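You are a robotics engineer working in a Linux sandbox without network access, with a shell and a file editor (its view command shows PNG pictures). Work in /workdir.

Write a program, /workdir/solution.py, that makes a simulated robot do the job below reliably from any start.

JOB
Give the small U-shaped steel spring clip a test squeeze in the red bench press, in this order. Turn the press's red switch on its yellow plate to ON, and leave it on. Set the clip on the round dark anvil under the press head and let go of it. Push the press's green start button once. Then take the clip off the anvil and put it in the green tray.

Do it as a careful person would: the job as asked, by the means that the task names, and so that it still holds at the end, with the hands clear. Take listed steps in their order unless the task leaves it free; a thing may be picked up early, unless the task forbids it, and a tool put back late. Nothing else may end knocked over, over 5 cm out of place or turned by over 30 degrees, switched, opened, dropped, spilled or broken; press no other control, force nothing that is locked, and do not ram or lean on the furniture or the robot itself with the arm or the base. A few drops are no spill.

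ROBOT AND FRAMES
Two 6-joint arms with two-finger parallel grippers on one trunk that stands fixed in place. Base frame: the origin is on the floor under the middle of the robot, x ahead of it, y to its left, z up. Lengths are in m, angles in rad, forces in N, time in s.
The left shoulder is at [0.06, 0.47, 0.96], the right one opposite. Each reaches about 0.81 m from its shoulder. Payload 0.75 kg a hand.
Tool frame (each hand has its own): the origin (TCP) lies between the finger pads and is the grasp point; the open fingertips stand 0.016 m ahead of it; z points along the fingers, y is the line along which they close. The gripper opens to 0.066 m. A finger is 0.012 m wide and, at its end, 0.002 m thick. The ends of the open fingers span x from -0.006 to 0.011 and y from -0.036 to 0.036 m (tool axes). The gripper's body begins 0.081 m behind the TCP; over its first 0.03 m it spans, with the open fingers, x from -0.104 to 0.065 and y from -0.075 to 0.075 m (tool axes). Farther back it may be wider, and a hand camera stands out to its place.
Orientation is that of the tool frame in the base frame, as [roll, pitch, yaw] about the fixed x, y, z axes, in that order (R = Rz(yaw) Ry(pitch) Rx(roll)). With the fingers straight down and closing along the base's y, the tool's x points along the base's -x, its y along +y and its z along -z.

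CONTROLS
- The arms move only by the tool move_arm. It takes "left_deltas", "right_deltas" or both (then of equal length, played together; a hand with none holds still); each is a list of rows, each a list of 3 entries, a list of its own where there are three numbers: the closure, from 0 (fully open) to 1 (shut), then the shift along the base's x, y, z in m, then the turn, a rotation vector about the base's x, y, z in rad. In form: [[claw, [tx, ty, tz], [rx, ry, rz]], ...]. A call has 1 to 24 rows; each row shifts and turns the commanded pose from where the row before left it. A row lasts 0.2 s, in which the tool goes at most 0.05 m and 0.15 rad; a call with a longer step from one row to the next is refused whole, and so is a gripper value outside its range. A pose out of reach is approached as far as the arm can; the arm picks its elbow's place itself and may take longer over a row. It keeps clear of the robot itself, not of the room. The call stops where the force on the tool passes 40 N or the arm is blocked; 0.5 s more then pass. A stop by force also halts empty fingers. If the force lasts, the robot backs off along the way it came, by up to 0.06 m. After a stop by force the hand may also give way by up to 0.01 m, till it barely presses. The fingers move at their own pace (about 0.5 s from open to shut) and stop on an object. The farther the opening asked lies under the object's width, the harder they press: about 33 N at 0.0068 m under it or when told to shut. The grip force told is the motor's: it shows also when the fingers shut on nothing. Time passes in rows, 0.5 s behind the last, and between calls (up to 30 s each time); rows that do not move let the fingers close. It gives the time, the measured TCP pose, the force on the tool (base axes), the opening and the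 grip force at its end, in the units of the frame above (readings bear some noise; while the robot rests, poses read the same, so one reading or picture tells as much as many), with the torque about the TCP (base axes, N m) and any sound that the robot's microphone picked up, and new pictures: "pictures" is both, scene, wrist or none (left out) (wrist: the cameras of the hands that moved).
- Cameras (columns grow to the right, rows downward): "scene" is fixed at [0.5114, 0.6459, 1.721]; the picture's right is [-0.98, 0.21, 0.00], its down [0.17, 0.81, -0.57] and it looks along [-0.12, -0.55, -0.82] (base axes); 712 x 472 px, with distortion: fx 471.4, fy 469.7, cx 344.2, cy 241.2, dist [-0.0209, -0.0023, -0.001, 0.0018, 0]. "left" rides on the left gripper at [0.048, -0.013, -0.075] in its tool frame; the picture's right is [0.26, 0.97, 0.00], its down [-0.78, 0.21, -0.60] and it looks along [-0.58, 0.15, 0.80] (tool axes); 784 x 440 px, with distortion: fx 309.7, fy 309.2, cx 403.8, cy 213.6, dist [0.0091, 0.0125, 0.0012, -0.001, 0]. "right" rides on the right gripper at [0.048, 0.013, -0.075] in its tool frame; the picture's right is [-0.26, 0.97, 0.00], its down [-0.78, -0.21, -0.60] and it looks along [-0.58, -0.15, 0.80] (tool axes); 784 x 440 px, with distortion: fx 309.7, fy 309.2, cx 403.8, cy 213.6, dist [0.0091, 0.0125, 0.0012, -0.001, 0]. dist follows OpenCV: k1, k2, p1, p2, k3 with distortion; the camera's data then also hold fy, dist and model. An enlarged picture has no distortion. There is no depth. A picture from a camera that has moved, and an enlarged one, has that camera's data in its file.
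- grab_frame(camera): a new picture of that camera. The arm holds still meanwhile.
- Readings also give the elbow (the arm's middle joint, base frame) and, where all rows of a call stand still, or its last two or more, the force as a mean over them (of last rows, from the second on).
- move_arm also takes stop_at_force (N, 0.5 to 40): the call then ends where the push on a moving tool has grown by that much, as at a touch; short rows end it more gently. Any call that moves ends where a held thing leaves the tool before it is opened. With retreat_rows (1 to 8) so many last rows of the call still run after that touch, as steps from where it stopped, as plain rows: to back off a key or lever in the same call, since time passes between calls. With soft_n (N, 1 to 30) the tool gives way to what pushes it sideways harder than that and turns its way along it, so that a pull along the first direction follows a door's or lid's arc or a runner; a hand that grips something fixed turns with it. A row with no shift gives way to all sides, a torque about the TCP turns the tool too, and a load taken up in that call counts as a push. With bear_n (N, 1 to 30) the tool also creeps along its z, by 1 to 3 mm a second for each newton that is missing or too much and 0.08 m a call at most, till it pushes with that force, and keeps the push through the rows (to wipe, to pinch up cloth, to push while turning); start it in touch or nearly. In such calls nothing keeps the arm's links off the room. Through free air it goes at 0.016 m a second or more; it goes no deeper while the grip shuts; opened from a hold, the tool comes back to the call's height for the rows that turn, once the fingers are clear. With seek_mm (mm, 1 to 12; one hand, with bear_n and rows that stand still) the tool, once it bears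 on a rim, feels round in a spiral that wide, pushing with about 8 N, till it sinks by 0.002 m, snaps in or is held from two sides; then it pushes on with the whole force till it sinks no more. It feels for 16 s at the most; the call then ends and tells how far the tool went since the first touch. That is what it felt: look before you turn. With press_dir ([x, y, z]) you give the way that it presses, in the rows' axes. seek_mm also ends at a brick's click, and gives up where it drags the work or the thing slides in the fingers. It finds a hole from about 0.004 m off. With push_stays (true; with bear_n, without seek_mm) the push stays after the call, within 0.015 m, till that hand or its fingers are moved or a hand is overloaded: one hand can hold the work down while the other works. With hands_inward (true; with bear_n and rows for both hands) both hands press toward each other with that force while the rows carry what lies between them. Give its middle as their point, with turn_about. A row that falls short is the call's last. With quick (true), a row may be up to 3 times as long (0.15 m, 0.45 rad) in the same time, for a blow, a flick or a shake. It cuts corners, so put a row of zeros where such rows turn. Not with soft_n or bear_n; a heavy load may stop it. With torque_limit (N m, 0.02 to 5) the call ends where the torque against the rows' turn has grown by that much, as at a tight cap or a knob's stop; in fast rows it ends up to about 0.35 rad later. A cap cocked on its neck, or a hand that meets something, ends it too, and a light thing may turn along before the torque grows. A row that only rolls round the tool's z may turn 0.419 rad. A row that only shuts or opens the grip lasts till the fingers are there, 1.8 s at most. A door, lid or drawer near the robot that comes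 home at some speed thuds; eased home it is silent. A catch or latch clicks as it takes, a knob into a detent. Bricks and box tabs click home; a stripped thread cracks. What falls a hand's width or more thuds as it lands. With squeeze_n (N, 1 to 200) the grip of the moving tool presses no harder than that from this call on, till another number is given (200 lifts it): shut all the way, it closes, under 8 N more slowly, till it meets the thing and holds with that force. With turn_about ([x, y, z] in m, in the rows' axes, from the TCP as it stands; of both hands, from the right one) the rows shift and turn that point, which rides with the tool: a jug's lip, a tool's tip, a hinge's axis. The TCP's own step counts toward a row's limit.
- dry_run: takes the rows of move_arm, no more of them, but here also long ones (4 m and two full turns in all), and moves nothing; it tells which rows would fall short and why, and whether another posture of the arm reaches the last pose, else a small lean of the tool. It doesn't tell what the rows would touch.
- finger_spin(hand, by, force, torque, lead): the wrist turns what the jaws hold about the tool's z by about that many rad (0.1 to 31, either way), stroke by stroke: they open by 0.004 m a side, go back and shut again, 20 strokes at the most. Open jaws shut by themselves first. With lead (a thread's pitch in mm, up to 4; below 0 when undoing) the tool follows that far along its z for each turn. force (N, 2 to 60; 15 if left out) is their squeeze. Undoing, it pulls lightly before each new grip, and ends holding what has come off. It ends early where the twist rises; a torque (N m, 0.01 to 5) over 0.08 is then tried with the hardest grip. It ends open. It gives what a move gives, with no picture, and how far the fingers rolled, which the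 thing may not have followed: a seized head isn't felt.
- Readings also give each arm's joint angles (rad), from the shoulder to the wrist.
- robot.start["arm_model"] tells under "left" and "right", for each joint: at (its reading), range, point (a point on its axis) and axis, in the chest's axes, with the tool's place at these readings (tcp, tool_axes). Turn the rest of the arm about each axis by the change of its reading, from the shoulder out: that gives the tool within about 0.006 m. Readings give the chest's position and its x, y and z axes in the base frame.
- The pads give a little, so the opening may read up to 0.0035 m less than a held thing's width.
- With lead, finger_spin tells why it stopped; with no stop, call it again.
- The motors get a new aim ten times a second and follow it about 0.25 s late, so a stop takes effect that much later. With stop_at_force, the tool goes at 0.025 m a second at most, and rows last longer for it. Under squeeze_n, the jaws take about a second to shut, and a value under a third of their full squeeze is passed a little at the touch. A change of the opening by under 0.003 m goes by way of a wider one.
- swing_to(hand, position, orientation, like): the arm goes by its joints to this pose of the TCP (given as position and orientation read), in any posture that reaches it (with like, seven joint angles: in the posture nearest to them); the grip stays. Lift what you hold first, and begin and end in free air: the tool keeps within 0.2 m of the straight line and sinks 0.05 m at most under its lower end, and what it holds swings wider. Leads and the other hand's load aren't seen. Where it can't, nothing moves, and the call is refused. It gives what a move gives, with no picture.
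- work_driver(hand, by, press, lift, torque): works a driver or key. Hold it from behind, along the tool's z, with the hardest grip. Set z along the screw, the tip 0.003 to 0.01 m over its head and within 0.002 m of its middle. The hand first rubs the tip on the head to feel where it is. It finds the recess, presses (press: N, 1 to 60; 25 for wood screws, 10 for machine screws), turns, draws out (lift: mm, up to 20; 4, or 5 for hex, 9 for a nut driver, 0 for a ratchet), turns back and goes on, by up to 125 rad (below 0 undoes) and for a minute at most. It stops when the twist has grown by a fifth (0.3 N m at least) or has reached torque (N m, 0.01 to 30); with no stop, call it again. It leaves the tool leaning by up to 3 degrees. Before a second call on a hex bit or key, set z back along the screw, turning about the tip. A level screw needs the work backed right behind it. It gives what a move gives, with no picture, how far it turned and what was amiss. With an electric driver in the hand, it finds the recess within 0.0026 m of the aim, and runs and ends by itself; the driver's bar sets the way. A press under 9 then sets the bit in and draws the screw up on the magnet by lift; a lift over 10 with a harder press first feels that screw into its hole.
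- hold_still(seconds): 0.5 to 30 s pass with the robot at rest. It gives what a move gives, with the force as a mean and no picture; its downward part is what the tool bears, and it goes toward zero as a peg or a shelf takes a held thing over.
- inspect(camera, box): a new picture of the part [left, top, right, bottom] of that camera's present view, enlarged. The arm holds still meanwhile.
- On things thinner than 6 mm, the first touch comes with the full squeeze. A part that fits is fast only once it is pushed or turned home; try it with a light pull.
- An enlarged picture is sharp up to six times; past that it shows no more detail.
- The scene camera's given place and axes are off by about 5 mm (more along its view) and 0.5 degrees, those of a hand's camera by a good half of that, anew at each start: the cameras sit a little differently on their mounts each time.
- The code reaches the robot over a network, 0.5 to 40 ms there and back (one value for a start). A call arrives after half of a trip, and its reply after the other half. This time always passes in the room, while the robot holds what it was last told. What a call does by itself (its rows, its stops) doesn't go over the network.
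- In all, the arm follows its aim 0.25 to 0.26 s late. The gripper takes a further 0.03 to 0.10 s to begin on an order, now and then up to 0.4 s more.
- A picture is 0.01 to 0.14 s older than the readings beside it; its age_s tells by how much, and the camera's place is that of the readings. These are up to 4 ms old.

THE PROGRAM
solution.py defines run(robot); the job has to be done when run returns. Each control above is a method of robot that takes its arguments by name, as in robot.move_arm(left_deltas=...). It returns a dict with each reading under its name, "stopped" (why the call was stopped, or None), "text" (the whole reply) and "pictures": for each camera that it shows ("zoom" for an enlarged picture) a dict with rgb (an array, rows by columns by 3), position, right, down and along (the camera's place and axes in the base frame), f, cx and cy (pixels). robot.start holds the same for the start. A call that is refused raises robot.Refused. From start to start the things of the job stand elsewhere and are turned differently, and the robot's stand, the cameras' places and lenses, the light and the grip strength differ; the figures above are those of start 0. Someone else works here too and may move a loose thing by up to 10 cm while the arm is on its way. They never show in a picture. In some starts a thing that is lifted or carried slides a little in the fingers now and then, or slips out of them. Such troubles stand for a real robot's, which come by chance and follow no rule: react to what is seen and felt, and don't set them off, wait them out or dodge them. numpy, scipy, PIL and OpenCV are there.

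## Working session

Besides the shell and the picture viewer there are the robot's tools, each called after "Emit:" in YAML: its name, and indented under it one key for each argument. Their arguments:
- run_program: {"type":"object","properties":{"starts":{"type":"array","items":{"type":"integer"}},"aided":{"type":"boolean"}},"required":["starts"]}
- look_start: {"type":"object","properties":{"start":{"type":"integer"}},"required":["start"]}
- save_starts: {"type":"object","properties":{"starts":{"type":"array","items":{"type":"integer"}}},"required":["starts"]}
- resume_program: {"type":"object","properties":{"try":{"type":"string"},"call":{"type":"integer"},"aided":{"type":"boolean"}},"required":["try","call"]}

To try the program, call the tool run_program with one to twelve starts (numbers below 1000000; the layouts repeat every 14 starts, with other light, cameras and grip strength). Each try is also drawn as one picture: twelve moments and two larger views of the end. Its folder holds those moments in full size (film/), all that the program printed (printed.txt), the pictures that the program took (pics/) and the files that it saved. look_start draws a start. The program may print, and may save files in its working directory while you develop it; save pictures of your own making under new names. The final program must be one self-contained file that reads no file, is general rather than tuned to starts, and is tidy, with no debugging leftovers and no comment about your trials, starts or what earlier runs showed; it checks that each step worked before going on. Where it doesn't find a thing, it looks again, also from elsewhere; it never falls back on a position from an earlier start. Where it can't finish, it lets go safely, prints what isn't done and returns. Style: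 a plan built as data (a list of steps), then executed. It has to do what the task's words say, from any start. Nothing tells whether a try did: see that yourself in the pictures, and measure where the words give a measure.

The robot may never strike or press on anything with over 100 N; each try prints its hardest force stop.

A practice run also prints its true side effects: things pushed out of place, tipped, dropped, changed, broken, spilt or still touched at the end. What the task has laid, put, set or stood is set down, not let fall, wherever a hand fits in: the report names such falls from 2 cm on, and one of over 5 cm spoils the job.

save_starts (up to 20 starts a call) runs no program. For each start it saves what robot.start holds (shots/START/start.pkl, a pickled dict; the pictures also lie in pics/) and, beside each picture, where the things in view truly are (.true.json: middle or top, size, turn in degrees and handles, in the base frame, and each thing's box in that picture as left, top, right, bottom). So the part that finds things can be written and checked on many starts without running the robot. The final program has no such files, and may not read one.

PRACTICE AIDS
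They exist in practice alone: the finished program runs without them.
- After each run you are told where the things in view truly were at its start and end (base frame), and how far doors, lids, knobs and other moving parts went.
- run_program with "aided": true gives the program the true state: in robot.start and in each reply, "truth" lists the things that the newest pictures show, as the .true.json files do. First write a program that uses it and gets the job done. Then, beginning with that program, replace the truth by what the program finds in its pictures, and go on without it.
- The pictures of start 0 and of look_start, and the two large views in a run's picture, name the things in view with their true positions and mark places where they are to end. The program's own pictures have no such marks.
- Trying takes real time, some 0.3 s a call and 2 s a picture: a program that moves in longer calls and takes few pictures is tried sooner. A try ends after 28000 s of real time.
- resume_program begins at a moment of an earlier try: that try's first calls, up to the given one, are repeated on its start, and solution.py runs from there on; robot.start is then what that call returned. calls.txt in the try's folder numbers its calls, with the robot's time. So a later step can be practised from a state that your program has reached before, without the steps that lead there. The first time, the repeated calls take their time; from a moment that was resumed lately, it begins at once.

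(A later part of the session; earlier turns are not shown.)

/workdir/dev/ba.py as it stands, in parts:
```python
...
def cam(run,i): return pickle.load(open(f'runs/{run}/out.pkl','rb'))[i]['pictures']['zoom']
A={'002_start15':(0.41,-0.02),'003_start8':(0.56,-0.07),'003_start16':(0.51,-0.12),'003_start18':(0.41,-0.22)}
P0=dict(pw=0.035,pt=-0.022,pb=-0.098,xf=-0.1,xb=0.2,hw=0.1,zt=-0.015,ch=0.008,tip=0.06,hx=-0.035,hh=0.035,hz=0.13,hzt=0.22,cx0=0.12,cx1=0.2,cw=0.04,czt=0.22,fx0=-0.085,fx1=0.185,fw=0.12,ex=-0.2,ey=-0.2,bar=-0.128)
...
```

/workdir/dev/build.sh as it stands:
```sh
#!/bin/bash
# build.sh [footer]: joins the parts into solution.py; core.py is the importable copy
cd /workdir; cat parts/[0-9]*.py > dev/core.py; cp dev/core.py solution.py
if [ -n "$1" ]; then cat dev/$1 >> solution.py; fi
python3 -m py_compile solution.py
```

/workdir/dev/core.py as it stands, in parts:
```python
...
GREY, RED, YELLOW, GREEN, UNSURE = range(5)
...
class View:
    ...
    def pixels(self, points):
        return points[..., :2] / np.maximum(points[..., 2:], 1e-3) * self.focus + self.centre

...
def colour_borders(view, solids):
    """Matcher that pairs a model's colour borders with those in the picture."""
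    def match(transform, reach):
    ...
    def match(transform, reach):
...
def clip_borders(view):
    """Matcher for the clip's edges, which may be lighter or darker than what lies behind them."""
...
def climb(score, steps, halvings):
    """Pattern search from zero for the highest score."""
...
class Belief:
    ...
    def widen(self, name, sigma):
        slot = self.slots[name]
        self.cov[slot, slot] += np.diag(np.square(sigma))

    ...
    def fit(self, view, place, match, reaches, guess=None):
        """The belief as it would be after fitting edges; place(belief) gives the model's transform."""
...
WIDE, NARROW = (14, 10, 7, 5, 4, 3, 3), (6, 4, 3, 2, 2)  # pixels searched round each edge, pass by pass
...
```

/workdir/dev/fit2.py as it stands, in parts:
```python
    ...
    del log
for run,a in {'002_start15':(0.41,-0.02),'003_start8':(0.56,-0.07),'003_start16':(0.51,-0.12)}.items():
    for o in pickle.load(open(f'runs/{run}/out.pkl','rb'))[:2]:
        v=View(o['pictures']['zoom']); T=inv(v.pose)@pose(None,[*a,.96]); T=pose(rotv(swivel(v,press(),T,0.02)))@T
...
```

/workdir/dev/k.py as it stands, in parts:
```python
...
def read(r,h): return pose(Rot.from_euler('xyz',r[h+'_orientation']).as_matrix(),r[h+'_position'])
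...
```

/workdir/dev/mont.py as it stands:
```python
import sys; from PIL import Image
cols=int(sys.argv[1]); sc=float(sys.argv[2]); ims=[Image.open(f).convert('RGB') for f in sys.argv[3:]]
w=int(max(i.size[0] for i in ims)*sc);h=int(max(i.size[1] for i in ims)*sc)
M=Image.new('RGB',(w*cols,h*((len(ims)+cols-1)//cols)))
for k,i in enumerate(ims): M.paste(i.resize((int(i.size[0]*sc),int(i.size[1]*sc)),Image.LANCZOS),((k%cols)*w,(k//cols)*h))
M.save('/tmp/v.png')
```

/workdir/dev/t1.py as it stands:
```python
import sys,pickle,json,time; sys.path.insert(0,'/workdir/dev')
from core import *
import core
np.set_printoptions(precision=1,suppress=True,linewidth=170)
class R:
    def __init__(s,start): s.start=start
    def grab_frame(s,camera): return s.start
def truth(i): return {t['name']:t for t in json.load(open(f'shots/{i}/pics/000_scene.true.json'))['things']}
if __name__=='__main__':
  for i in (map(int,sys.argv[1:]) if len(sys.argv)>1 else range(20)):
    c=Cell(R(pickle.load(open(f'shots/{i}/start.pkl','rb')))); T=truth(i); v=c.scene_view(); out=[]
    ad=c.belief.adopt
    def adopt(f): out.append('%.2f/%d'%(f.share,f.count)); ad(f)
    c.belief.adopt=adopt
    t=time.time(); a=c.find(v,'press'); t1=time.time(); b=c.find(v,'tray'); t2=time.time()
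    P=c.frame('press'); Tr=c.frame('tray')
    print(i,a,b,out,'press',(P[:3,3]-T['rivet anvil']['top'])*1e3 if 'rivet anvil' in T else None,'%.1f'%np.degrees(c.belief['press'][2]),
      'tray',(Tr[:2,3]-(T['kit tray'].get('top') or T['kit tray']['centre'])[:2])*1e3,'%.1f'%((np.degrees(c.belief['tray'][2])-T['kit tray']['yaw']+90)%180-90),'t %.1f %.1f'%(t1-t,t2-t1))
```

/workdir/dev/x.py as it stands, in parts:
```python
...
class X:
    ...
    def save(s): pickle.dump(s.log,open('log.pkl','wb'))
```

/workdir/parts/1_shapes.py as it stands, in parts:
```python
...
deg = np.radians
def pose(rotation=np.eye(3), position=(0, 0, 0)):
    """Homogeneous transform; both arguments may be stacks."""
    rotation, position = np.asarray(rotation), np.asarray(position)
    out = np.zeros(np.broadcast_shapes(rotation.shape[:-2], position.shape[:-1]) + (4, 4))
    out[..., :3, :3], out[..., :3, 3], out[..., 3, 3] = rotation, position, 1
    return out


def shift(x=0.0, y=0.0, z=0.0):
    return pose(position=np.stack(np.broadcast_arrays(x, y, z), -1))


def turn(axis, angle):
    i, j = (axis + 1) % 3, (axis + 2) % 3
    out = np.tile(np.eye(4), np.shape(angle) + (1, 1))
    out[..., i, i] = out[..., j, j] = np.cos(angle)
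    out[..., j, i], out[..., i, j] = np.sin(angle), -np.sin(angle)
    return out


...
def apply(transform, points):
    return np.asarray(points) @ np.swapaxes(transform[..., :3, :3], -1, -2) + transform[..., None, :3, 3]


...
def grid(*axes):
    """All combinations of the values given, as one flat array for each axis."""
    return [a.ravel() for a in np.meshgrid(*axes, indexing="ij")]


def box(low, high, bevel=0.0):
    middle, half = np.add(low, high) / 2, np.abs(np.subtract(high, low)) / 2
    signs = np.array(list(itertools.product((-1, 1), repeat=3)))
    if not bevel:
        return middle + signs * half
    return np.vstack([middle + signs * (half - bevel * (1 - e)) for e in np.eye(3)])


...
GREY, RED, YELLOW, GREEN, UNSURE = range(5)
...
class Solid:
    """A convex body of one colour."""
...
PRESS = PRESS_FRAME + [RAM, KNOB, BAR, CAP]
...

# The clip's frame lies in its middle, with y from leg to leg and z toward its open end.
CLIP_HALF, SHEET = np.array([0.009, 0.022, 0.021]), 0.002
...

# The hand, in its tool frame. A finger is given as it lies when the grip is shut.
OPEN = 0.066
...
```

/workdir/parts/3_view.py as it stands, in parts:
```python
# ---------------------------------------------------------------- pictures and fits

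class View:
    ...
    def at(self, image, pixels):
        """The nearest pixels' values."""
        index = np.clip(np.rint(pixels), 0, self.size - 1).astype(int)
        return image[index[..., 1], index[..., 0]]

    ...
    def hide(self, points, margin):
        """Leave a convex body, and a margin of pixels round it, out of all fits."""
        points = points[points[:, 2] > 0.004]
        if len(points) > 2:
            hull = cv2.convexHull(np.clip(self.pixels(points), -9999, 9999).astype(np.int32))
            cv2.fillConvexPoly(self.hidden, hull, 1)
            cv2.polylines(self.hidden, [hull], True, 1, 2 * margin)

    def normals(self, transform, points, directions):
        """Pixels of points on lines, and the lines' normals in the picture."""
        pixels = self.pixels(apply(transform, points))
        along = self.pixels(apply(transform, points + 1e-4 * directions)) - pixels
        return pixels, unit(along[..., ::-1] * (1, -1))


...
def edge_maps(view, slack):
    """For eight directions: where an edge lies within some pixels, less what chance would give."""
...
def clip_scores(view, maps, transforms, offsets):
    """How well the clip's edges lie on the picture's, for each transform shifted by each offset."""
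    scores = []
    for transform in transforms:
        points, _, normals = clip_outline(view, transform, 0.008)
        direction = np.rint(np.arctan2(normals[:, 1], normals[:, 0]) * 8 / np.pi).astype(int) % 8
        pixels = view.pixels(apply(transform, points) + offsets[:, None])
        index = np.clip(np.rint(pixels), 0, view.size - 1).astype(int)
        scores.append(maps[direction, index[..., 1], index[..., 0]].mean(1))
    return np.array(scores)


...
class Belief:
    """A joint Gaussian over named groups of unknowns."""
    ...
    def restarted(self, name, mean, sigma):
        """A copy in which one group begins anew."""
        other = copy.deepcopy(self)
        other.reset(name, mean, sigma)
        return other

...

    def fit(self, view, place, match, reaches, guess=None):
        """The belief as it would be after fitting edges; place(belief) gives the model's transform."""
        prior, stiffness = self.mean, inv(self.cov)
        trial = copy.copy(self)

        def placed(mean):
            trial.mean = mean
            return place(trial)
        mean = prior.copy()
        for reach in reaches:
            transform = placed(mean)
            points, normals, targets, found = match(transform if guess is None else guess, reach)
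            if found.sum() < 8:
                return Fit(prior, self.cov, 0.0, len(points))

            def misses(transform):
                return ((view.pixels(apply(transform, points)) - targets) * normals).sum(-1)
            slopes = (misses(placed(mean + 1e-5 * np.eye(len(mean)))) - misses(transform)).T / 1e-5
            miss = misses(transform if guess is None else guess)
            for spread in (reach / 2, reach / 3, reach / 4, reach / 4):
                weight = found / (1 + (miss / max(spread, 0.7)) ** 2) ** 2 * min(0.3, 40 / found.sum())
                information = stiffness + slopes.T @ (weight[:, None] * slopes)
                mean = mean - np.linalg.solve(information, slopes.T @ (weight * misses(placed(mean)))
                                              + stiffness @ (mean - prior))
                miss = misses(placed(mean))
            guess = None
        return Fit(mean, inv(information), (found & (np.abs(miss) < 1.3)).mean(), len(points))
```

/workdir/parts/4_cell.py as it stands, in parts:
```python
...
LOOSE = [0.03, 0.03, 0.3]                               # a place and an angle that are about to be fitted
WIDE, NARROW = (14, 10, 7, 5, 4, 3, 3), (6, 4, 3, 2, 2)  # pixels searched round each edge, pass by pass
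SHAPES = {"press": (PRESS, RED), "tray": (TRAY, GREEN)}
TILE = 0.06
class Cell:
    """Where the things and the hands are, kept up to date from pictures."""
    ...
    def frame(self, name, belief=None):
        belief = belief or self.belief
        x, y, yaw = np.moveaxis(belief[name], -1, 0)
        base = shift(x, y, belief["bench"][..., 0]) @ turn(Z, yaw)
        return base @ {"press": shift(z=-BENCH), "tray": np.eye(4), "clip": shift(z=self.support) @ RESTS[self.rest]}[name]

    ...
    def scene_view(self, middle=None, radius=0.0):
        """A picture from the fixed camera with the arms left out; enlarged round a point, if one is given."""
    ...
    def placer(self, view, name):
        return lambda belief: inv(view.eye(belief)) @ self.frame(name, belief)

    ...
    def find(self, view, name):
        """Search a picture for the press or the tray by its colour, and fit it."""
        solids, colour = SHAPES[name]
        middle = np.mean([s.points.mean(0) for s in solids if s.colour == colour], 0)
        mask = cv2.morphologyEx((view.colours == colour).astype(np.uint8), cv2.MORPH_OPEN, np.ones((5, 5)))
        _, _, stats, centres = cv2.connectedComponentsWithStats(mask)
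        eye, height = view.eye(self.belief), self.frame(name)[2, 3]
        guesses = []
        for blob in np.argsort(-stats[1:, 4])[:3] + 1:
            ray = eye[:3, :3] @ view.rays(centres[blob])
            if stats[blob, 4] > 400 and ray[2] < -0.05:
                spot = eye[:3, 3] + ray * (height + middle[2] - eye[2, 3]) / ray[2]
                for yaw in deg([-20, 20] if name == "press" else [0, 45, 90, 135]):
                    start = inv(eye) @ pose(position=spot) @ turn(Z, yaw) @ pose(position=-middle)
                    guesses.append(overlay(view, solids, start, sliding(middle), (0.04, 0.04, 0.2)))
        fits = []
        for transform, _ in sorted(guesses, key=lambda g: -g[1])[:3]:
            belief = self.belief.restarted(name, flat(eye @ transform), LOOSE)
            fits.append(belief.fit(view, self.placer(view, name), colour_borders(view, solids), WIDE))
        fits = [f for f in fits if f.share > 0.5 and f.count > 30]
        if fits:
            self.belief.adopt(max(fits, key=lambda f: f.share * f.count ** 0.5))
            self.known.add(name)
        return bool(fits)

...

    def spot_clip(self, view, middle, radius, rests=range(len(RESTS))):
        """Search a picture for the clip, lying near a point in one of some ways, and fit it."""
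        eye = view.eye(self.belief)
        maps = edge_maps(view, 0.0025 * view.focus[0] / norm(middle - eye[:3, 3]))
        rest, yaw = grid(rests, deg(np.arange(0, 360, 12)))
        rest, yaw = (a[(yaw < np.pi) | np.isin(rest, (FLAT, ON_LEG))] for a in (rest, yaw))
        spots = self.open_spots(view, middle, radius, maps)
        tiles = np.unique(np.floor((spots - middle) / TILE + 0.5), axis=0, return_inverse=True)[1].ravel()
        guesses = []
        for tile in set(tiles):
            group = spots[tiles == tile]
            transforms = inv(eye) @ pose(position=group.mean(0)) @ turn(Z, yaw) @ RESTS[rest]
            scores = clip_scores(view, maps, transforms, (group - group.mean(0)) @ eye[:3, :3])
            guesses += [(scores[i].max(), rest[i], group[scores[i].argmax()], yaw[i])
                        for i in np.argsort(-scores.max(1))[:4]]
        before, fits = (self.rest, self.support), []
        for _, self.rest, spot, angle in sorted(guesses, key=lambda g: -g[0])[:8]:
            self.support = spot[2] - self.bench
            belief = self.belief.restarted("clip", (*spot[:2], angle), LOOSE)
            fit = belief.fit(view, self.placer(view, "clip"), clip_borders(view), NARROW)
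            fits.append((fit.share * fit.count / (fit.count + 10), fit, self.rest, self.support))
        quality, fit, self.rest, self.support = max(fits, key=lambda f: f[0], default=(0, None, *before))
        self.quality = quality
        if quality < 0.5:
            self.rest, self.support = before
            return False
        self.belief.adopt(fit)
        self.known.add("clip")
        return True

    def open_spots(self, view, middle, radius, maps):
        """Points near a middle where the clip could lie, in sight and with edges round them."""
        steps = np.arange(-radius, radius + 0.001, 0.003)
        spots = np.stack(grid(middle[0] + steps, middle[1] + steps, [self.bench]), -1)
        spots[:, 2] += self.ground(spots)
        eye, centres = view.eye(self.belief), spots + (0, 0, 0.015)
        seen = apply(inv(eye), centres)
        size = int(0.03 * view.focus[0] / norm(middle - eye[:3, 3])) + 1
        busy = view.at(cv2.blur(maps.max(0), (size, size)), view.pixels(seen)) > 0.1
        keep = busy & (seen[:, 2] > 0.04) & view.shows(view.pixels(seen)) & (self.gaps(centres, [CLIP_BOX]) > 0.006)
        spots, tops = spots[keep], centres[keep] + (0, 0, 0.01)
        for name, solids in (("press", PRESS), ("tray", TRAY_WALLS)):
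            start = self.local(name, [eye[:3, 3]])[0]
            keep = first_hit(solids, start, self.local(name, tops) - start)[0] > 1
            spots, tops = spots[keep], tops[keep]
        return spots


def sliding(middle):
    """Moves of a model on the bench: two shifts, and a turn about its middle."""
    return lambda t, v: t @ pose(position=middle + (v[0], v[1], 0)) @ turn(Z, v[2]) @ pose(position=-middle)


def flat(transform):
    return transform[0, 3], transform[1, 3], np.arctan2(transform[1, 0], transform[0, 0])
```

```bash
cd /workdir; python3 - <<'E'
p='parts/4_cell.py'; s=open(p).read()
s=s.replace('''        solids, colour = SHAPES[name]
''','''        solids, colour = SHAPES[name]
        if name == "tray":
            view = view.without(PRESS, self.placer(view, "press")(self.belief), 4)
''')
open(p,'w').write(s)
p='parts/3_view.py'; s=open(p).read()
s=s.replace('''    def normals(self''','''    def without(self, solids, transform, margin):
        other = copy.copy(self)
        other.hidden = self.hidden.copy()
        for solid in solids:
            other.hide(apply(transform, solid.points), margin)
        return other

    def normals(self''')
open(p,'w').write(s)
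E
dev/build.sh; export OMP_NUM_THREADS=1; python3 dev/t1.py 2 11 16 18
cat > dev/t3.py <<'E'
from t1 import *
for i,run in ((8,'003_start8'),(16,'003_start16'),(18,'003_start18'),(15,'002_start15')):
    c=Cell(R(pickle.load(open(f'shots/{i}/start.pkl','rb')))); T=truth(i); v=c.scene_view(); c.find(v,'press'); c.find(v,'tray')
    o=pickle.load(open(f'runs/{run}/out.pkl','rb')); t=[x for x in o[2]['truth'] if x['name'].startswith('u-')][0]
    for z in (c.robot.start['pictures']['scene'],o[2]['pictures']['zoom']):
        c.robot.inspect=lambda **k:{'pictures':{'zoom':z}}
        m=np.array(t['centre'])+[0.02,0.03,0]; v=c.scene_view(m,0.1); t0=time.time(); ok=c.spot_clip(v,m,0.15)
        print(i,ok,'q %.2f'%c.quality,'grain %.1f'%v.grain,c.rest,(c.frame('clip')[:3,3]-t['centre'])*1e3,'%.1f'%((np.degrees(c.belief['clip'][2])-t['yaw']+90)%180-90),'t %.1f'%(time.time()-t0))
E
python3 dev/t3.py
```

```text
2 True True ['0.95/221', '0.97/65'] press [-1.6 12.7 -2.2] 0.4 tray [-3.7 20.1] 0.6 t 1.0 1.2
11 True False ['0.95/283'] press [ 4.3  5.5 -0.2] -0.0 tray [-773. -320.] 0.0 t 2.1 0.9
16 True True ['0.96/221', '1.00/51'] press [ 5.3  8.2 -1.6] -0.2 tray [ 6.2 10.7] -0.1 t 2.0 1.1
18 True True ['1.00/122', '0.97/76'] press [-2.7  2.3 -1.4] 0.0 tray [-2.   4.5] -0.1 t 2.3 1.2
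8 True q 0.71 grain 1.9 3 [-129.2   19.6   -1.1] 0.7 t 6.6
8 True q 0.63 grain 1.1 0 [-4.4  3.3 -1.4] 0.2 t 4.9
16 True q 0.74 grain 1.8 0 [ 5.2  8.6 -1.6] -1.3 t 4.0
16 True q 0.60 grain 1.0 0 [ 5.9  6.1 -1.5] -1.1 t 1.9
18 True q 0.63 grain 1.5 0 [-9.9 -2.9 -1.4] -0.7 t 6.9
18 True q 0.63 grain 1.0 0 [-3.4  1.6 -1.5] -0.0 t 4.6
15 True q 0.65 grain 1.5 0 [-2.2  7.9  1.1] 1.4 t 5.2
15 True q 0.58 grain 1.0 0 [0.8 6.7 0.3] 0.6 t 3.7
```

```bash
cd /workdir; cat > dev/dr.py <<'E'
from core import *
from PIL import Image
def draw_match(v,match,T,reach=2,scale=5,half=None,out='/tmp/a.png'):
    P,n,tg,ok=match(T,reach); px=v.pixels(apply(T,P)); m=((px-tg)*n).sum(1)
    im=cv2.resize(v.rgb,None,fx=scale,fy=scale,interpolation=cv2.INTER_CUBIC)
    for u,o,e in zip(px,ok,m): cv2.circle(im,tuple(((u+.5)*scale-.5).round().astype(int)),1 if scale>1 else 0,(0,255,0) if o and abs(e)<1.3 else (255,255,0) if o else (255,0,0),-1)
    im=Image.fromarray(im)
    if half and len(px):
        a=((px.min(0)+px.max(0))/2*scale).astype(int); im=im.crop((a[0]-half,a[1]-half,a[0]+half,a[1]+half))
    if out: im.save(out)
    return im
E
cat > dev/t3.py <<'E'
from t1 import *
from dr import *
ims=[]
for i,run in ((8,'003_start8'),(16,'003_start16'),(18,'003_start18'),(15,'002_start15')):
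    c=Cell(R(pickle.load(open(f'shots/{i}/start.pkl','rb')))); T=truth(i); v=c.scene_view(); c.find(v,'press'); c.find(v,'tray')
    o=pickle.load(open(f'runs/{run}/out.pkl','rb')); t=[x for x in o[2]['truth'] if x['name'].startswith('u-')][0]
    for z in (o[2]['pictures']['zoom'],):
        c.robot.inspect=lambda **k:{'pictures':{'zoom':z}}
        m=np.array(t['centre']); v=c.scene_view(m,0.1); t0=time.time(); ok=c.spot_clip(v,m,0.03)
        print(i,ok,'q %.2f'%c.quality,'grain %.1f'%v.grain,c.rest,(c.frame('clip')[:3,3]-t['centre'])*1e3,'%.1f'%((np.degrees(c.belief['clip'][2])-t['yaw']+90)%180-90),'t %.1f'%(time.time()-t0))
        draw_match(v,clip_borders(v),c.placer(v,'clip')(c.belief),2,4,330,f'/tmp/a{i}.png'); ims.append(f'/tmp/a{i}.png')
c=Cell(R(pickle.load(open(f'shots/11/start.pkl','rb')))); v=c.scene_view(); c.find(v,'press'); v=v.without(PRESS,c.placer(v,'press')(c.belief),4)
im=v.rgb.copy(); im[v.colours==GREEN]=(0,255,0); im[v.hidden>0]//=3; Image.fromarray(im).save('/tmp/b.png')
import os; os.system('python3 dev/mont.py 3 0.8 '+' '.join(ims)+' /tmp/b.png')
E
python3 dev/t3.py
```

```text
8 True q 0.56 grain 1.1 0 [ 0.8  5.8 -0.7] 13.6 t 1.0
16 True q 0.65 grain 1.0 0 [ 6.   8.2 -1.7] -0.9 t 1.0
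18 False q 0.46 grain 1.0 0 [-384.    -6.    -1.4] 67.0 t 0.6
15 True q 0.56 grain 1.0 0 [0.7 6.9 0.3] 0.6 t 0.7
```

View /tmp/v.png

```text
read_image /tmp/v.png failed: ret.returncode=1, ret.stderr=b'convert: the picture is 6834x3040 pixels; each side may be at most 4096\n'
```

```bash
cd /workdir; sed -i 's/ok=c.spot_clip(v,m,0.03)/ok=c.spot_clip(v,m+[0.02,0.03,0],0.15)/' dev/t3.py; python3 dev/t3.py
```

```text
8 True q 0.63 grain 1.1 0 [-4.2  4.4 -1.2] 0.2 t 5.0
16 True q 0.63 grain 1.0 0 [ 5.8  5.8 -1.6] -1.0 t 1.8
18 True q 0.64 grain 1.0 0 [-3.5  1.6 -1.5] -0.1 t 4.3
15 True q 0.61 grain 1.0 0 [0.7 6.9 0.3] 0.6 t 4.1
```

View /tmp/v.png

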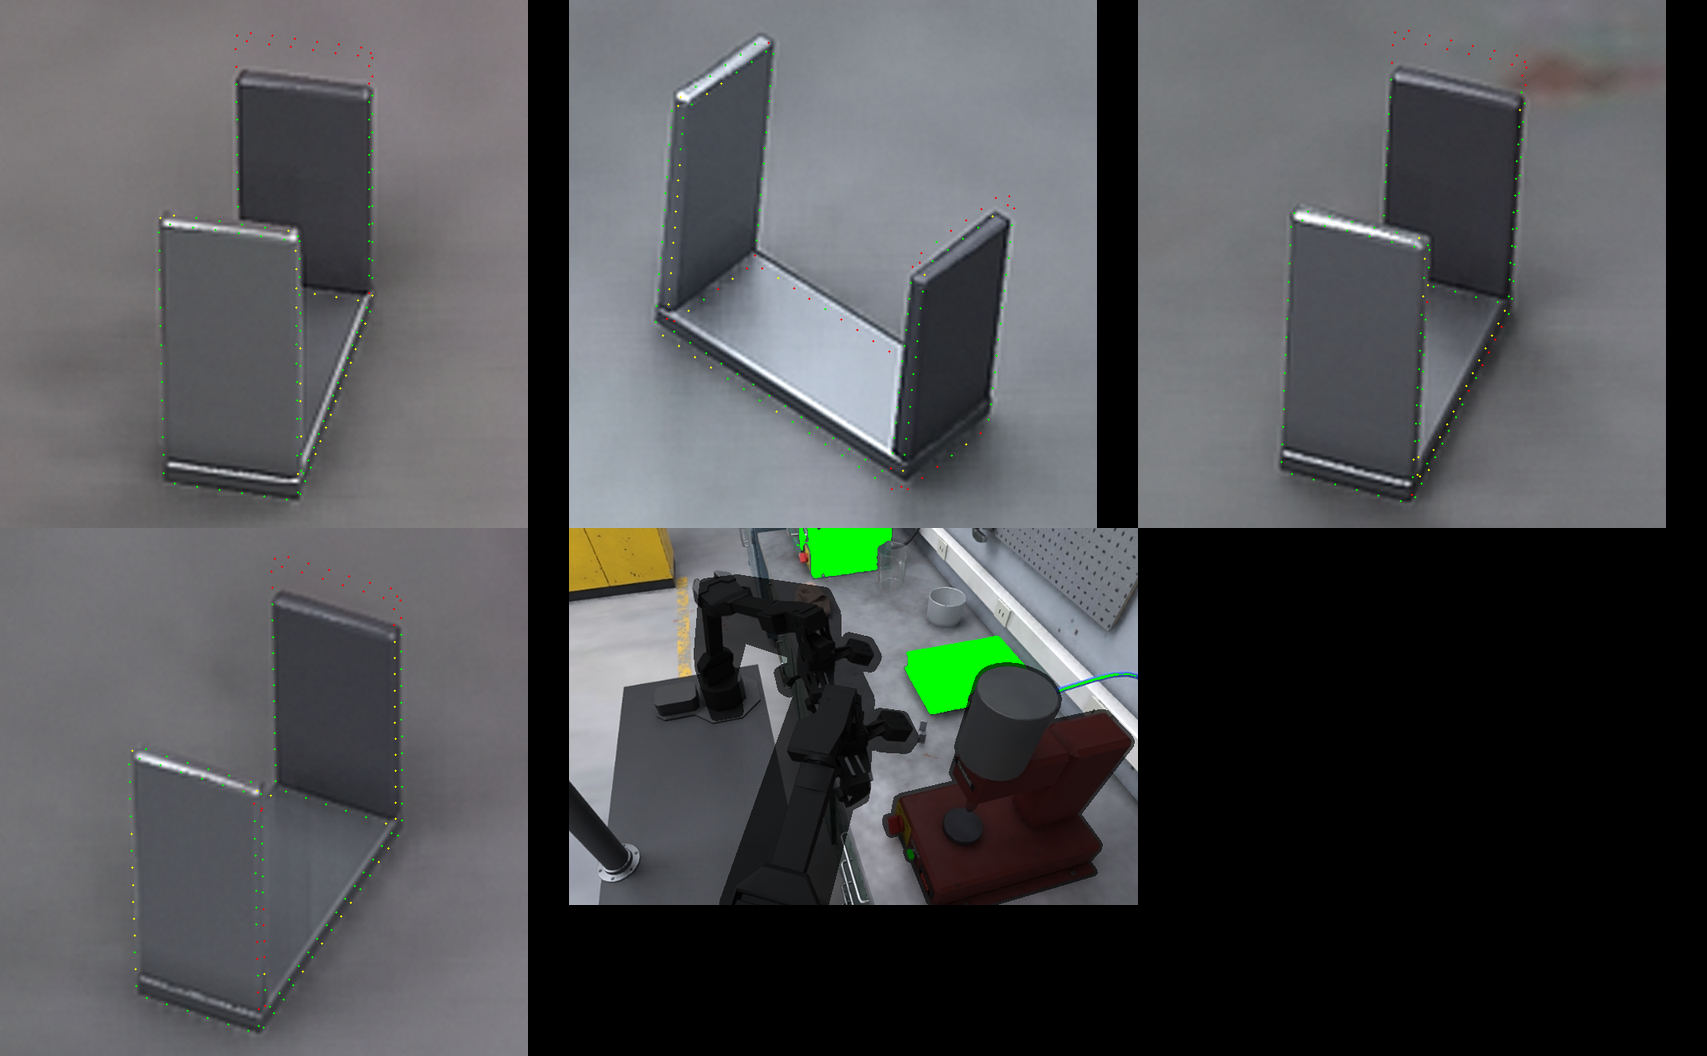

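```bash
cd /workdir; cat > dev/t4.py <<'E'
from t1 import *
from dr import *
D=[]
for i,run in ((8,'003_start8'),(16,'003_start16'),(18,'003_start18'),(15,'002_start15')):
    c=Cell(R(pickle.load(open(f'shots/{i}/start.pkl','rb')))); T=truth(i); v=c.scene_view(); c.find(v,'press'); c.find(v,'tray')
    o=pickle.load(open(f'runs/{run}/out.pkl','rb')); t=[x for x in o[2]['truth'] if x['name'].startswith('u-')][0]
    for k in (0,1,2):
        c.robot.inspect=lambda **kw:{'pictures':{'zoom':o[k]['pictures']['zoom']}}
        m=np.array(t['centre']); v=c.scene_view(m,0.1)
        if k<2: c.belief.adopt(c.belief.fit(v,c.placer(v,'press'),colour_borders(v,PRESS),WIDE))
    c.spot_clip(v,m+[.02,.03,0],0.15); c.belief.widen('clip',[.001,.001,.02]); D.append((c,v))
def setdims(a,bL,bt,lo,lt,H):
    z0=-0.021
    core.CLIP_SHEETS=np.array([((-a,-bL,z0),(a,bL,z0+bt)),((-a,-lo,z0),(a,-lo+lt,z0+H)),((-a,lo-lt,z0),(a,lo,z0+H))])
    side=[(lo-lt,z0+bt),(lo-lt,z0+H),(lo,z0+H),(lo,z0+bt),(bL,z0+bt),(bL,z0)]
    pr=side+[(-y,z) for y,z in side[::-1]]
    core.CLIP_EDGES=np.array([((x,*p),(x,*q)) for x in (a,-a) for p,q in zip(pr,np.roll(pr,1,0))]+[((a,*p),(-a,*p)) for p in pr])
x0=np.array([.009,.0215,.0025,.0205,.0025,.039])
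def sc(x):
    setdims(*(x+x0)); s=0
    for c,v in D:
        f=c.belief.fit(v,c.placer(v,'clip'),clip_borders(v),(8,6,4,3,2,2)); b=copy.copy(c.belief); b.mean=f.mean; T=c.placer(v,'clip')(b)
        P,n,tg,ok=clip_borders(v)(T,2); m=((v.pixels(apply(T,P))-tg)*n).sum(1); s+=(ok*np.exp(-m**2/2)).mean()/4; v.T=T
    return s
x,b=climb(sc,np.array([.0005,.001,.0005,.001,.0005,.001]),2); print(((x+x0)*1e4).round()/10,b); sc(x)
for k,(c,v) in enumerate(D): draw_match(v,clip_borders(v),v.T,2,5,380,f'/tmp/a{k}.png')
import os; os.system('python3 dev/mont.py 2 0.8 /tmp/a[0-3].png')
E
python3 dev/t4.py
```

```text
[ 9.  22.5  2.8 21.5  2.1 39. ] 0.6744476757825094
```

View /tmp/v.png

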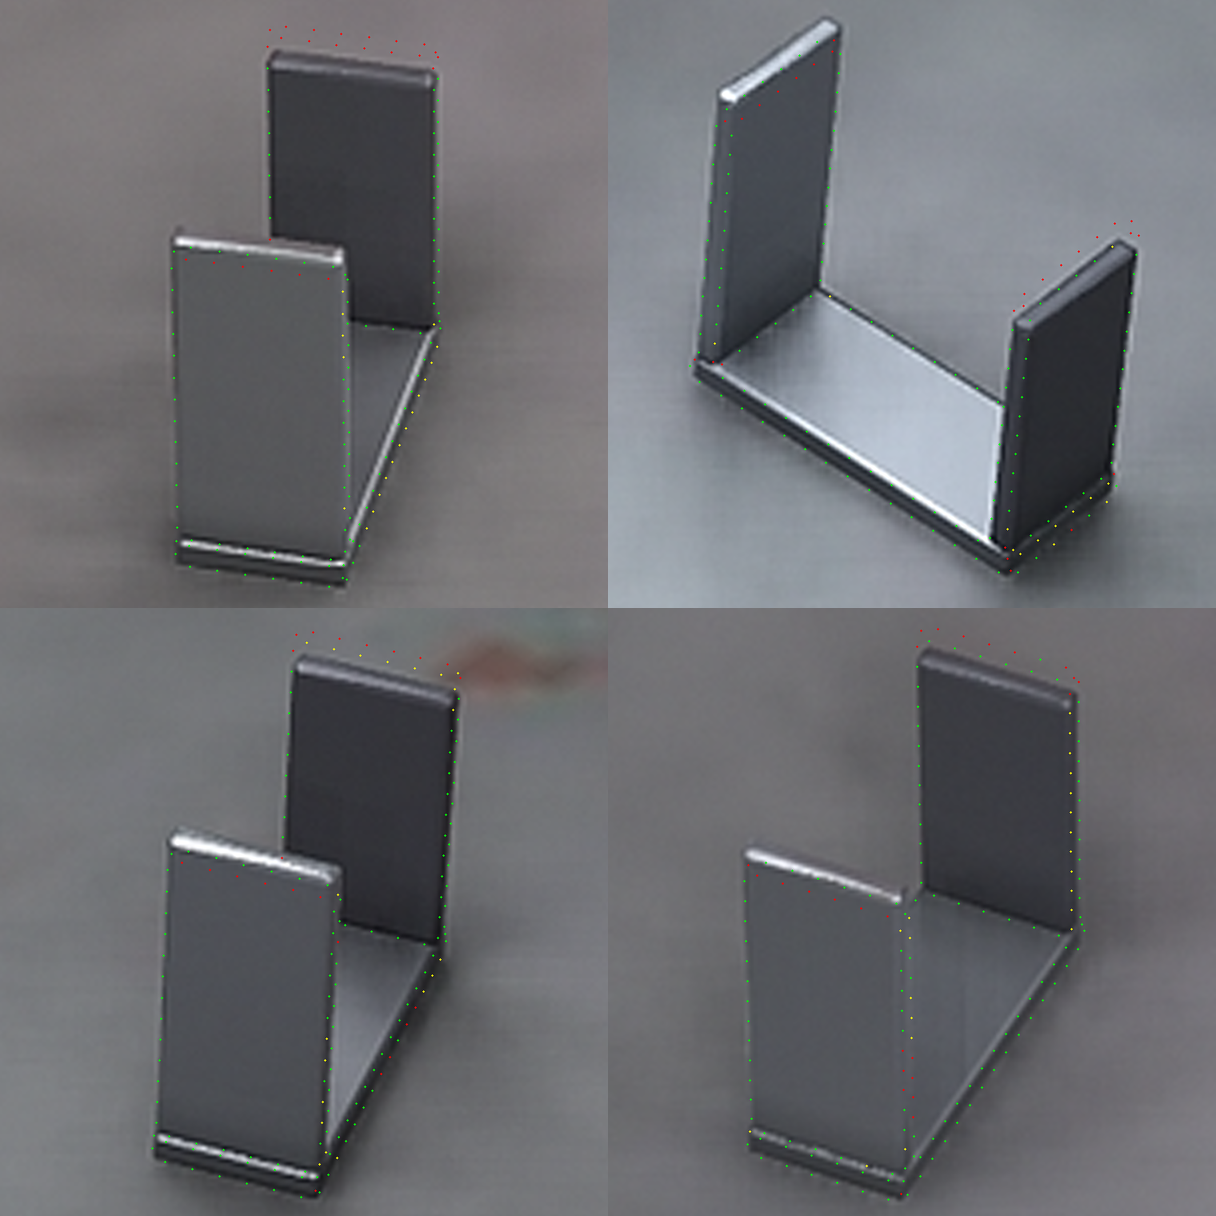

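```bash
cd /workdir; python3 - <<'E'
p='dev/t4.py'; s=open(p).read()
s=s.replace("def setdims(a,bL,bt,lo,lt,H):","def setdims(a,bL,bt,lo,lt,H,H2):")
s=s.replace("((-a,-lo,z0),(a,-lo+lt,z0+H))","((-a,-lo,z0),(a,-lo+lt,z0+H2))")
s=s.replace("pr=side+[(-y,z) for y,z in side[::-1]]","pr=side+[(-y,min(z,z0+H2)) for y,z in side[::-1]]")
s=s.replace("x0=np.array([.009,.0215,.0025,.0205,.0025,.039])","x0=np.array([.009,.022,.0025,.0215,.002,.042,.036])")
s=s.replace("x,b=climb(sc,np.array([.0005,.001,.0005,.001,.0005,.001]),2)","""setdims(*x0)
for c,v in D:
    sh=[]
    for k in range(2):
        sh.append(c.belief.fit(v,c.placer(v,'clip'),clip_borders(v),(8,6,4,3,2,2)).share); c.belief['clip'][2]+=np.pi
    if sh[1]>sh[0]: c.belief['clip'][2]+=np.pi
    print(sh,np.degrees(c.belief['clip'][2])%360)
x,b=climb(sc,np.array([.0005,.001,.0005,.001,.0005,.001,.001]),2)""")
open(p,'w').write(s)
E
python3 dev/t4.py; python3 - <<'E'
import json
for i in range(20):
    print(i,[(t['centre'],t['size'],t['yaw']) for t in json.load(open(f'/workdir/shots/{i}/pics/000_scene.true.json'))['things'] if t['name'].startswith('u-')])
E
```

```text
[np.float64(0.7579617834394905), np.float64(0.6125)] 359.2556380321449
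[np.float64(0.8959537572254336), np.float64(0.6936416184971098)] 47.14570689431952
[np.float64(0.7924528301886793), np.float64(0.6645962732919255)] 112.96259043613293
[np.float64(0.7151515151515152), np.float64(0.608433734939759)] 40.549538567265245
[ 9.1 20.5  3.  21.5  2.  41.  35. ] 0.7808682292483295
0 [([0.445, 0.052, 0.881], [0.018, 0.044, 0.042], 97.0)]
1 [([0.321, 0.19, 0.881], [0.018, 0.044, 0.042], 40.0)]
2 [([0.366, 0.217, 0.881], [0.018, 0.044, 0.042], 48.0)]
3 [([0.521, 0.214, 0.881], [0.018, 0.044, 0.042], -163.0)]
4 [([0.384, 0.006, 0.881], [0.018, 0.044, 0.042], 113.0)]
5 [([0.531, 0.148, 0.881], [0.018, 0.044, 0.042], -107.0)]
6 [([0.358, 0.127, 0.881], [0.018, 0.044, 0.042], 81.0)]
7 [([0.561, -0.056, 0.881], [0.018, 0.044, 0.042], 70.0)]
8 [([0.46, 0.218, 0.881], [0.018, 0.044, 0.042], -1.0)]
9 [([0.458, 0.084, 0.881], [0.018, 0.044, 0.042], 132.0)]
10 [([0.38, 0.179, 0.881], [0.018, 0.044, 0.042], -69.0)]
11 [([0.563, 0.146, 0.881], [0.018, 0.044, 0.042], -26.0)]
12 [([0.508, -0.041, 0.881], [0.018, 0.044, 0.042], -50.0)]
13 [([0.362, 0.175, 0.881], [0.018, 0.044, 0.042], -116.0)]
14 [([0.445, 0.052, 0.881], [0.018, 0.044, 0.042], 97.0)]
15 [([0.321, 0.19, 0.881], [0.018, 0.044, 0.042], 40.0)]
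16 [([0.366, 0.217, 0.881], [0.018, 0.044, 0.042], 48.0)]
17 [([0.521, 0.214, 0.881], [0.018, 0.044, 0.042], -164.0)]
18 [([0.384, 0.006, 0.881], [0.018, 0.044, 0.042], 113.0)]
19 [([0.531, 0.148, 0.881], [0.018, 0.044, 0.042], -107.0)]
```

View /tmp/v.png

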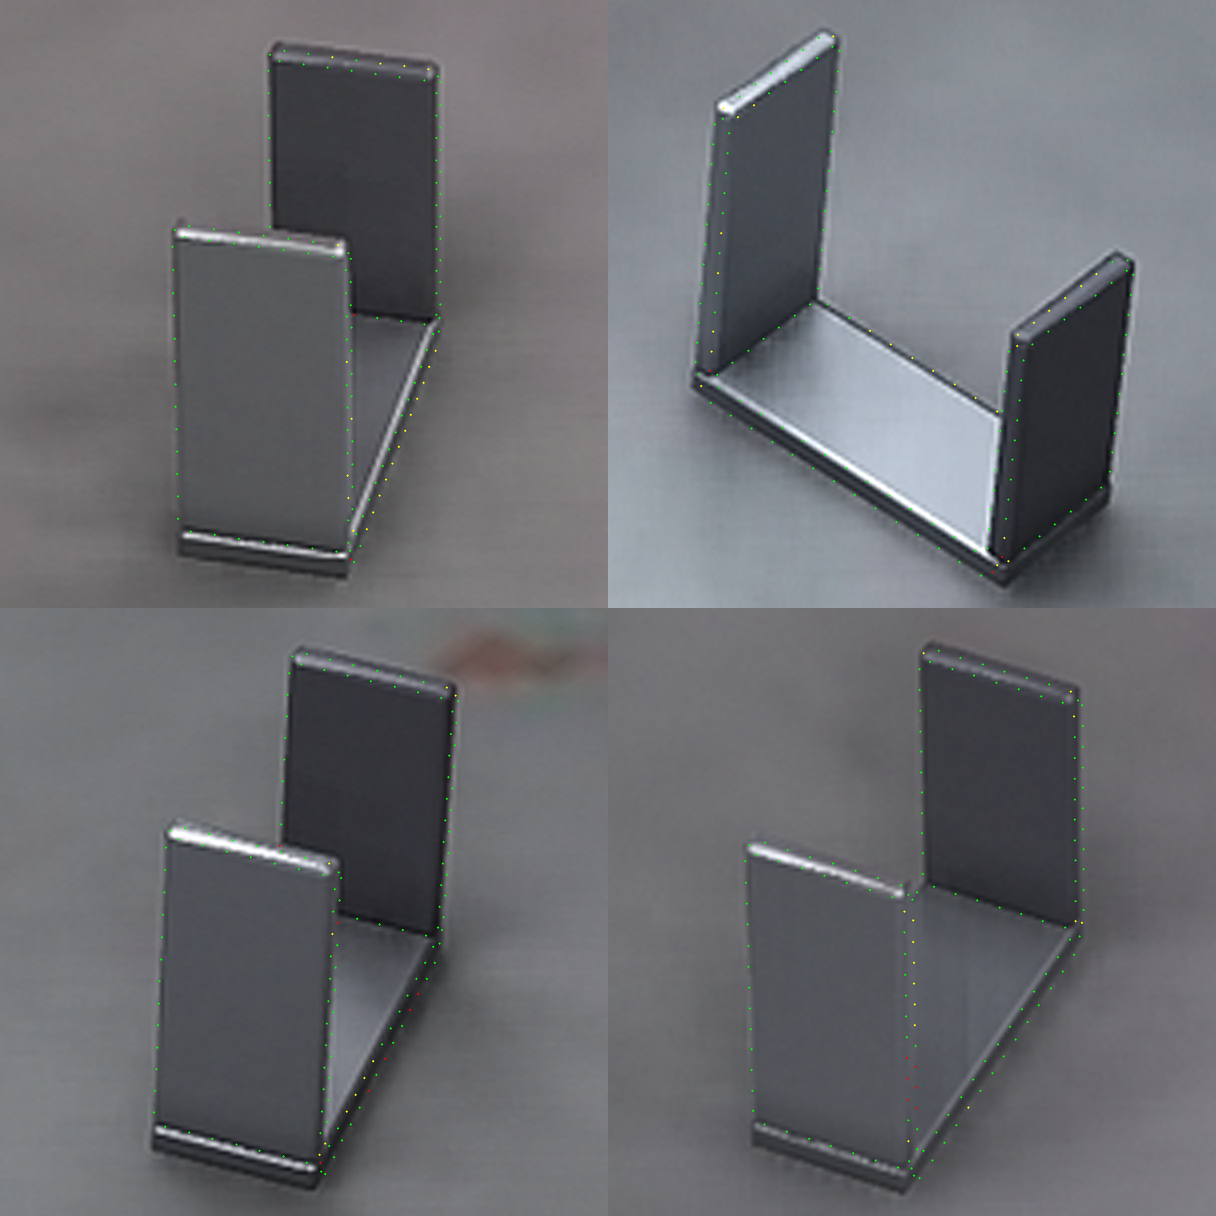

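```bash
cd /workdir; python3 - <<'E'
p='parts/1_shapes.py'; s=open(p).read()
a=s.index("# The clip's frame lies"); b=s.index("# The hand, in its tool frame")
s=s[:a]+'''# The clip's frame lies in its middle, with y from the short leg to the long one and z toward its open end.
CLIP_HALF, SHEET, SHORT_LEG_TOP = np.array([0.009, 0.0218, 0.021]), 0.0025, 0.015
CLIP_BOX = Solid(box(-CLIP_HALF, CLIP_HALF), UNSURE)
CLIP_SHEETS = np.array([(-CLIP_HALF, CLIP_HALF * (1, 1, -1) + (0, 0, SHEET)),
                        (-CLIP_HALF, (CLIP_HALF[X], SHEET - CLIP_HALF[Y], SHORT_LEG_TOP)),
                        (CLIP_HALF * (-1, 1, -1) - (0, SHEET, 0), CLIP_HALF)])


def clip_edges():
    a, b, c = CLIP_HALF
    side = [(b - SHEET, SHEET - c), (b - SHEET, c), (b, c), (b, -c)]
    profile = side + [(-y, min(z, SHORT_LEG_TOP)) for y, z in side[::-1]]
    rims = [((x, *p), (x, *q)) for x in (a, -a) for p, q in zip(profile, np.roll(profile, 1, 0))]
    return np.array(rims + [((a, *p), (-a, *p)) for p in profile])


CLIP_EDGES = clip_edges()

# The ways the clip can lie: on its base, on either edge, on either leg, on the ends of its legs.
UPRIGHT, ON_EDGE = 0, 1
RESTS = np.array([shift(z=-apply(lie, CLIP_EDGES[:, 0])[:, Z].min()) @ lie for lie in (
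    np.eye(4), turn(Y, deg(90)), turn(Y, deg(-90)), turn(X, deg(90)), turn(X, deg(-90)), turn(X, deg(172)))])

'''+s[b:]
open(p,'w').write(s)

p='parts/3_view.py'; s=open(p).read()
s=s.replace('''        pixels = view.pixels(apply(transform, points) + offsets[:, None])
        index = np.clip(np.rint(pixels), 0, view.size - 1).astype(int)
        scores.append(maps[direction, index[..., 1], index[..., 0]].mean(1))''','''        x, y, z = np.float32(apply(transform, points).T)[:, None] + np.float32(offsets.T)[..., None]
        column, row = (np.clip(v / z * float(f) + float(c + 0.5), 0, n - 1).astype(np.int32)
                       for v, f, c, n in zip((x, y), view.focus, view.centre, view.size.tolist()))
        scores.append(maps[direction, row, column].mean(1))''')
s=s.replace("def fit(self, view, place, match, reaches, guess=None):","def fit(self, view, place, match, reaches, guess=None, tolerance=1.3):")
s=s.replace("(np.abs(miss) < 1.3)","(np.abs(miss) < tolerance)")
open(p,'w').write(s)

p='parts/4_cell.py'; s=open(p).read()
a=s.index("    def spot_clip("); b=s.index("    def open_spots(")
s=s[:a]+'''    def spot_clip(self, view, middle, radius, rests=range(len(RESTS))):
        """Search a picture for the clip, lying near a point in one of some ways, and fit it."""
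        eye = view.eye(self.belief)
        maps = edge_maps(view, 0.0025 * view.focus[0] / norm(middle - eye[:3, 3]))
        rest, yaw = grid(rests, deg(np.arange(0, 360, 12)))
        spots = self.open_spots(view, middle, radius, maps)
        tiles = np.unique(np.floor((spots - middle) / TILE + 0.5), axis=0, return_inverse=True)[1].ravel()
        guesses = []
        for tile in set(tiles):
            group = spots[tiles == tile]
            transforms = inv(eye) @ pose(position=group.mean(0)) @ turn(Z, yaw) @ RESTS[rest]
            scores = clip_scores(view, maps, transforms, (group - group.mean(0)) @ eye[:3, :3])
            guesses += [(scores[i].max(), rest[i], group[scores[i].argmax()], yaw[i])
                        for i in np.argsort(-scores.max(1))[:6]]
        before, fits = (self.rest, self.support), []
        for _, self.rest, spot, angle in sorted(guesses, key=lambda g: -g[0])[:10]:
            self.support = spot[2] - self.bench
            belief = self.belief.restarted("clip", (*spot[:2], angle), LOOSE)
            fits.append((*fit_clip(belief, view, self.placer(view, "clip")), self.rest, self.support))
        quality, fit, self.rest, self.support = max(fits, key=lambda f: f[0], default=(0, None, *before))
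        self.quality = quality
        if quality < 0.55:
            self.rest, self.support = before
            return False
        self.belief.adopt(fit)
        self.known.add("clip")
        return True

'''+s[b:]
s=s.replace('''        busy = view.at(cv2.blur(maps.max(0), (size, size)), view.pixels(seen)) > 0.1
''','''        edges = np.array([view.at(cv2.blur(m, (size, size)), view.pixels(seen)) for m in maps])
        busy = np.max([np.minimum(edges, np.roll(edges, k, 0)) for k in (3, 4)], (0, 1)) > 0.02
''')
s=s.replace('''def sliding(middle):''','''def fit_clip(belief, view, place):
    """The clip's edges fitted to a picture: the quality of the fit, and the fit."""
    millimetre = 0.001 * view.focus[0] / norm(place(belief)[:3, 3])
    reaches = [max(int(round(mm * millimetre)), 2) for mm in (4, 3, 2, 1.5, 1, 1)]
    fit = belief.fit(view, place, clip_borders(view), reaches, tolerance=max(0.7 * millimetre, 0.8))
    return fit.share * fit.count / (fit.count + 10), fit


def sliding(middle):''')
s=s.replace("WIDE, NARROW = (14, 10, 7, 5, 4, 3, 3), (6, 4, 3, 2, 2)  # pixels","WIDE = (14, 10, 7, 5, 4, 3, 3)                          # pixels")
open(p,'w').write(s)
E
dev/build.sh; export OMP_NUM_THREADS=1
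cat > dev/t3.py <<'E'
from t1 import *
from dr import *
for i,run in ((8,'003_start8'),(16,'003_start16'),(18,'003_start18'),(15,'002_start15')):
    c=Cell(R(pickle.load(open(f'shots/{i}/start.pkl','rb')))); T=truth(i); v=c.scene_view(); c.find(v,'press'); c.find(v,'tray')
    o=pickle.load(open(f'runs/{run}/out.pkl','rb')); t=[x for x in o[2]['truth'] if x['name'].startswith('u-')][0]
    for z,d,r in ((c.robot.start['pictures']['scene'],0,.15),(o[2]['pictures']['zoom'],0,.15),(o[2]['pictures']['zoom'],0.001,.02),(o[1]['pictures']['zoom'],-0.25,0.12),(o[0]['pictures']['zoom'],-0.25,0.12)):
        c.robot.inspect=lambda **k:{'pictures':{'zoom':z}}
        m=np.array(t['centre'])+[0,d,0]; v=c.scene_view(m,0.1); t0=time.time(); ok=c.spot_clip(v,m,r)
        print(i,d,ok,'q %.2f'%c.quality,'grain %.1f'%v.grain,c.rest,(c.frame('clip')[:3,3]-t['centre'])*1e3,'%.1f'%((np.degrees(c.belief['clip'][2])-t['yaw']+180)%360-180),'t %.1f'%(time.time()-t0))
c=Cell(R(pickle.load(open(f'shots/11/start.pkl','rb')))); v=c.scene_view(); c.find(v,'press')
ov=core.overlay
def o2(view,*a):
    T,g=ov(view,*a); print(np.array(flat(view.eye(c.belief)@T))*[1e3,1e3,57.3],g); return T,g
core.overlay=o2; ft=Belief.fit
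def f2(*a,**k):
    f=ft(*a,**k); print(f.share,f.count); return f
Belief.fit=f2; c.find(v,'tray')
E
python3 dev/t3.py
```

```text
8 0 True q 0.64 grain 1.9 5 [-145.2  -30.2   -3.8] -177.6 t 7.1
8 0 True q 0.83 grain 1.1 0 [-4.5  4.5 -1.3] 0.0 t 7.1
8 0.001 True q 0.81 grain 1.1 0 [-4.6  4.5 -1.5] -0.0 t 0.8
8 -0.25 False q 0.45 grain 1.2 0 [-4.6  4.5 -1.5] -0.0 t 5.0
8 -0.25 False q 0.41 grain 1.7 0 [-4.6  4.5 -1.5] -0.0 t 6.2
16 0 True q 0.65 grain 1.8 0 [ 5.2  8.8 -1.6] -0.6 t 4.9
16 0 True q 0.90 grain 1.0 0 [ 6.1  8.1 -1.6] 0.5 t 3.3
16 0.001 True q 0.90 grain 1.0 0 [ 6.1  8.5 -1.6] 0.5 t 0.9
16 -0.25 False q 0.50 grain 1.2 0 [ 6.1  8.5 -1.6] 0.5 t 6.1
16 -0.25 True q 0.60 grain 1.4 4 [ -48.3 -160.6   -0.8] -48.4 t 6.0
18 0 True q 0.55 grain 1.5 5 [-65.8 -99.9  -4.3] 11.0 t 5.9
18 0 True q 0.80 grain 1.0 0 [-3.4  1.5 -1.6] -0.4 t 4.4
18 0.001 True q 0.82 grain 1.0 0 [-3.3  1.6 -1.8] -0.4 t 0.7
18 -0.25 True q 0.56 grain 1.1 3 [ -85.3 -193.6   -1. ] -174.5 t 3.4
18 -0.25 True q 0.55 grain 1.4 3 [ -83.  -192.1   -1. ] -174.5 t 3.6
15 0 True q 0.57 grain 1.5 0 [-0.7  6.9  1.1] 2.1 t 6.3
15 0 True q 0.73 grain 1.0 0 [0.6 6.5 0.6] 0.7 t 4.9
15 0.001 True q 0.74 grain 1.0 0 [0.4 6.5 0.2] 0.7 t 0.8
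15 -0.25 False q 0.50 grain 1.2 0 [0.4 6.5 0.2] 0.7 t 5.4
15 -0.25 False q 0.50 grain 1.3 0 [0.4 6.5 0.2] 0.7 t 5.2
[780.1 333.6   2.9] 0.6835294117064397
[780.5 338.3  -0.1] 0.6794117646479672
[784.6 347.4   6.9] 0.6907975459518875
[757.6 344.8 168. ] 0.5505952380479715
[ 634.5 1223.7   10.7] 0.8027777776597805
[ 652.5 1231.6   49.3] 0.7358208954087851
[ 603.5 1218.2  101.5] 0.7306451611713038
[ 639.1 1180.3  157.9] 0.8833333331955382
0.3472222222222222 72
0.3333333333333333 72
0.0847457627118644 59
```

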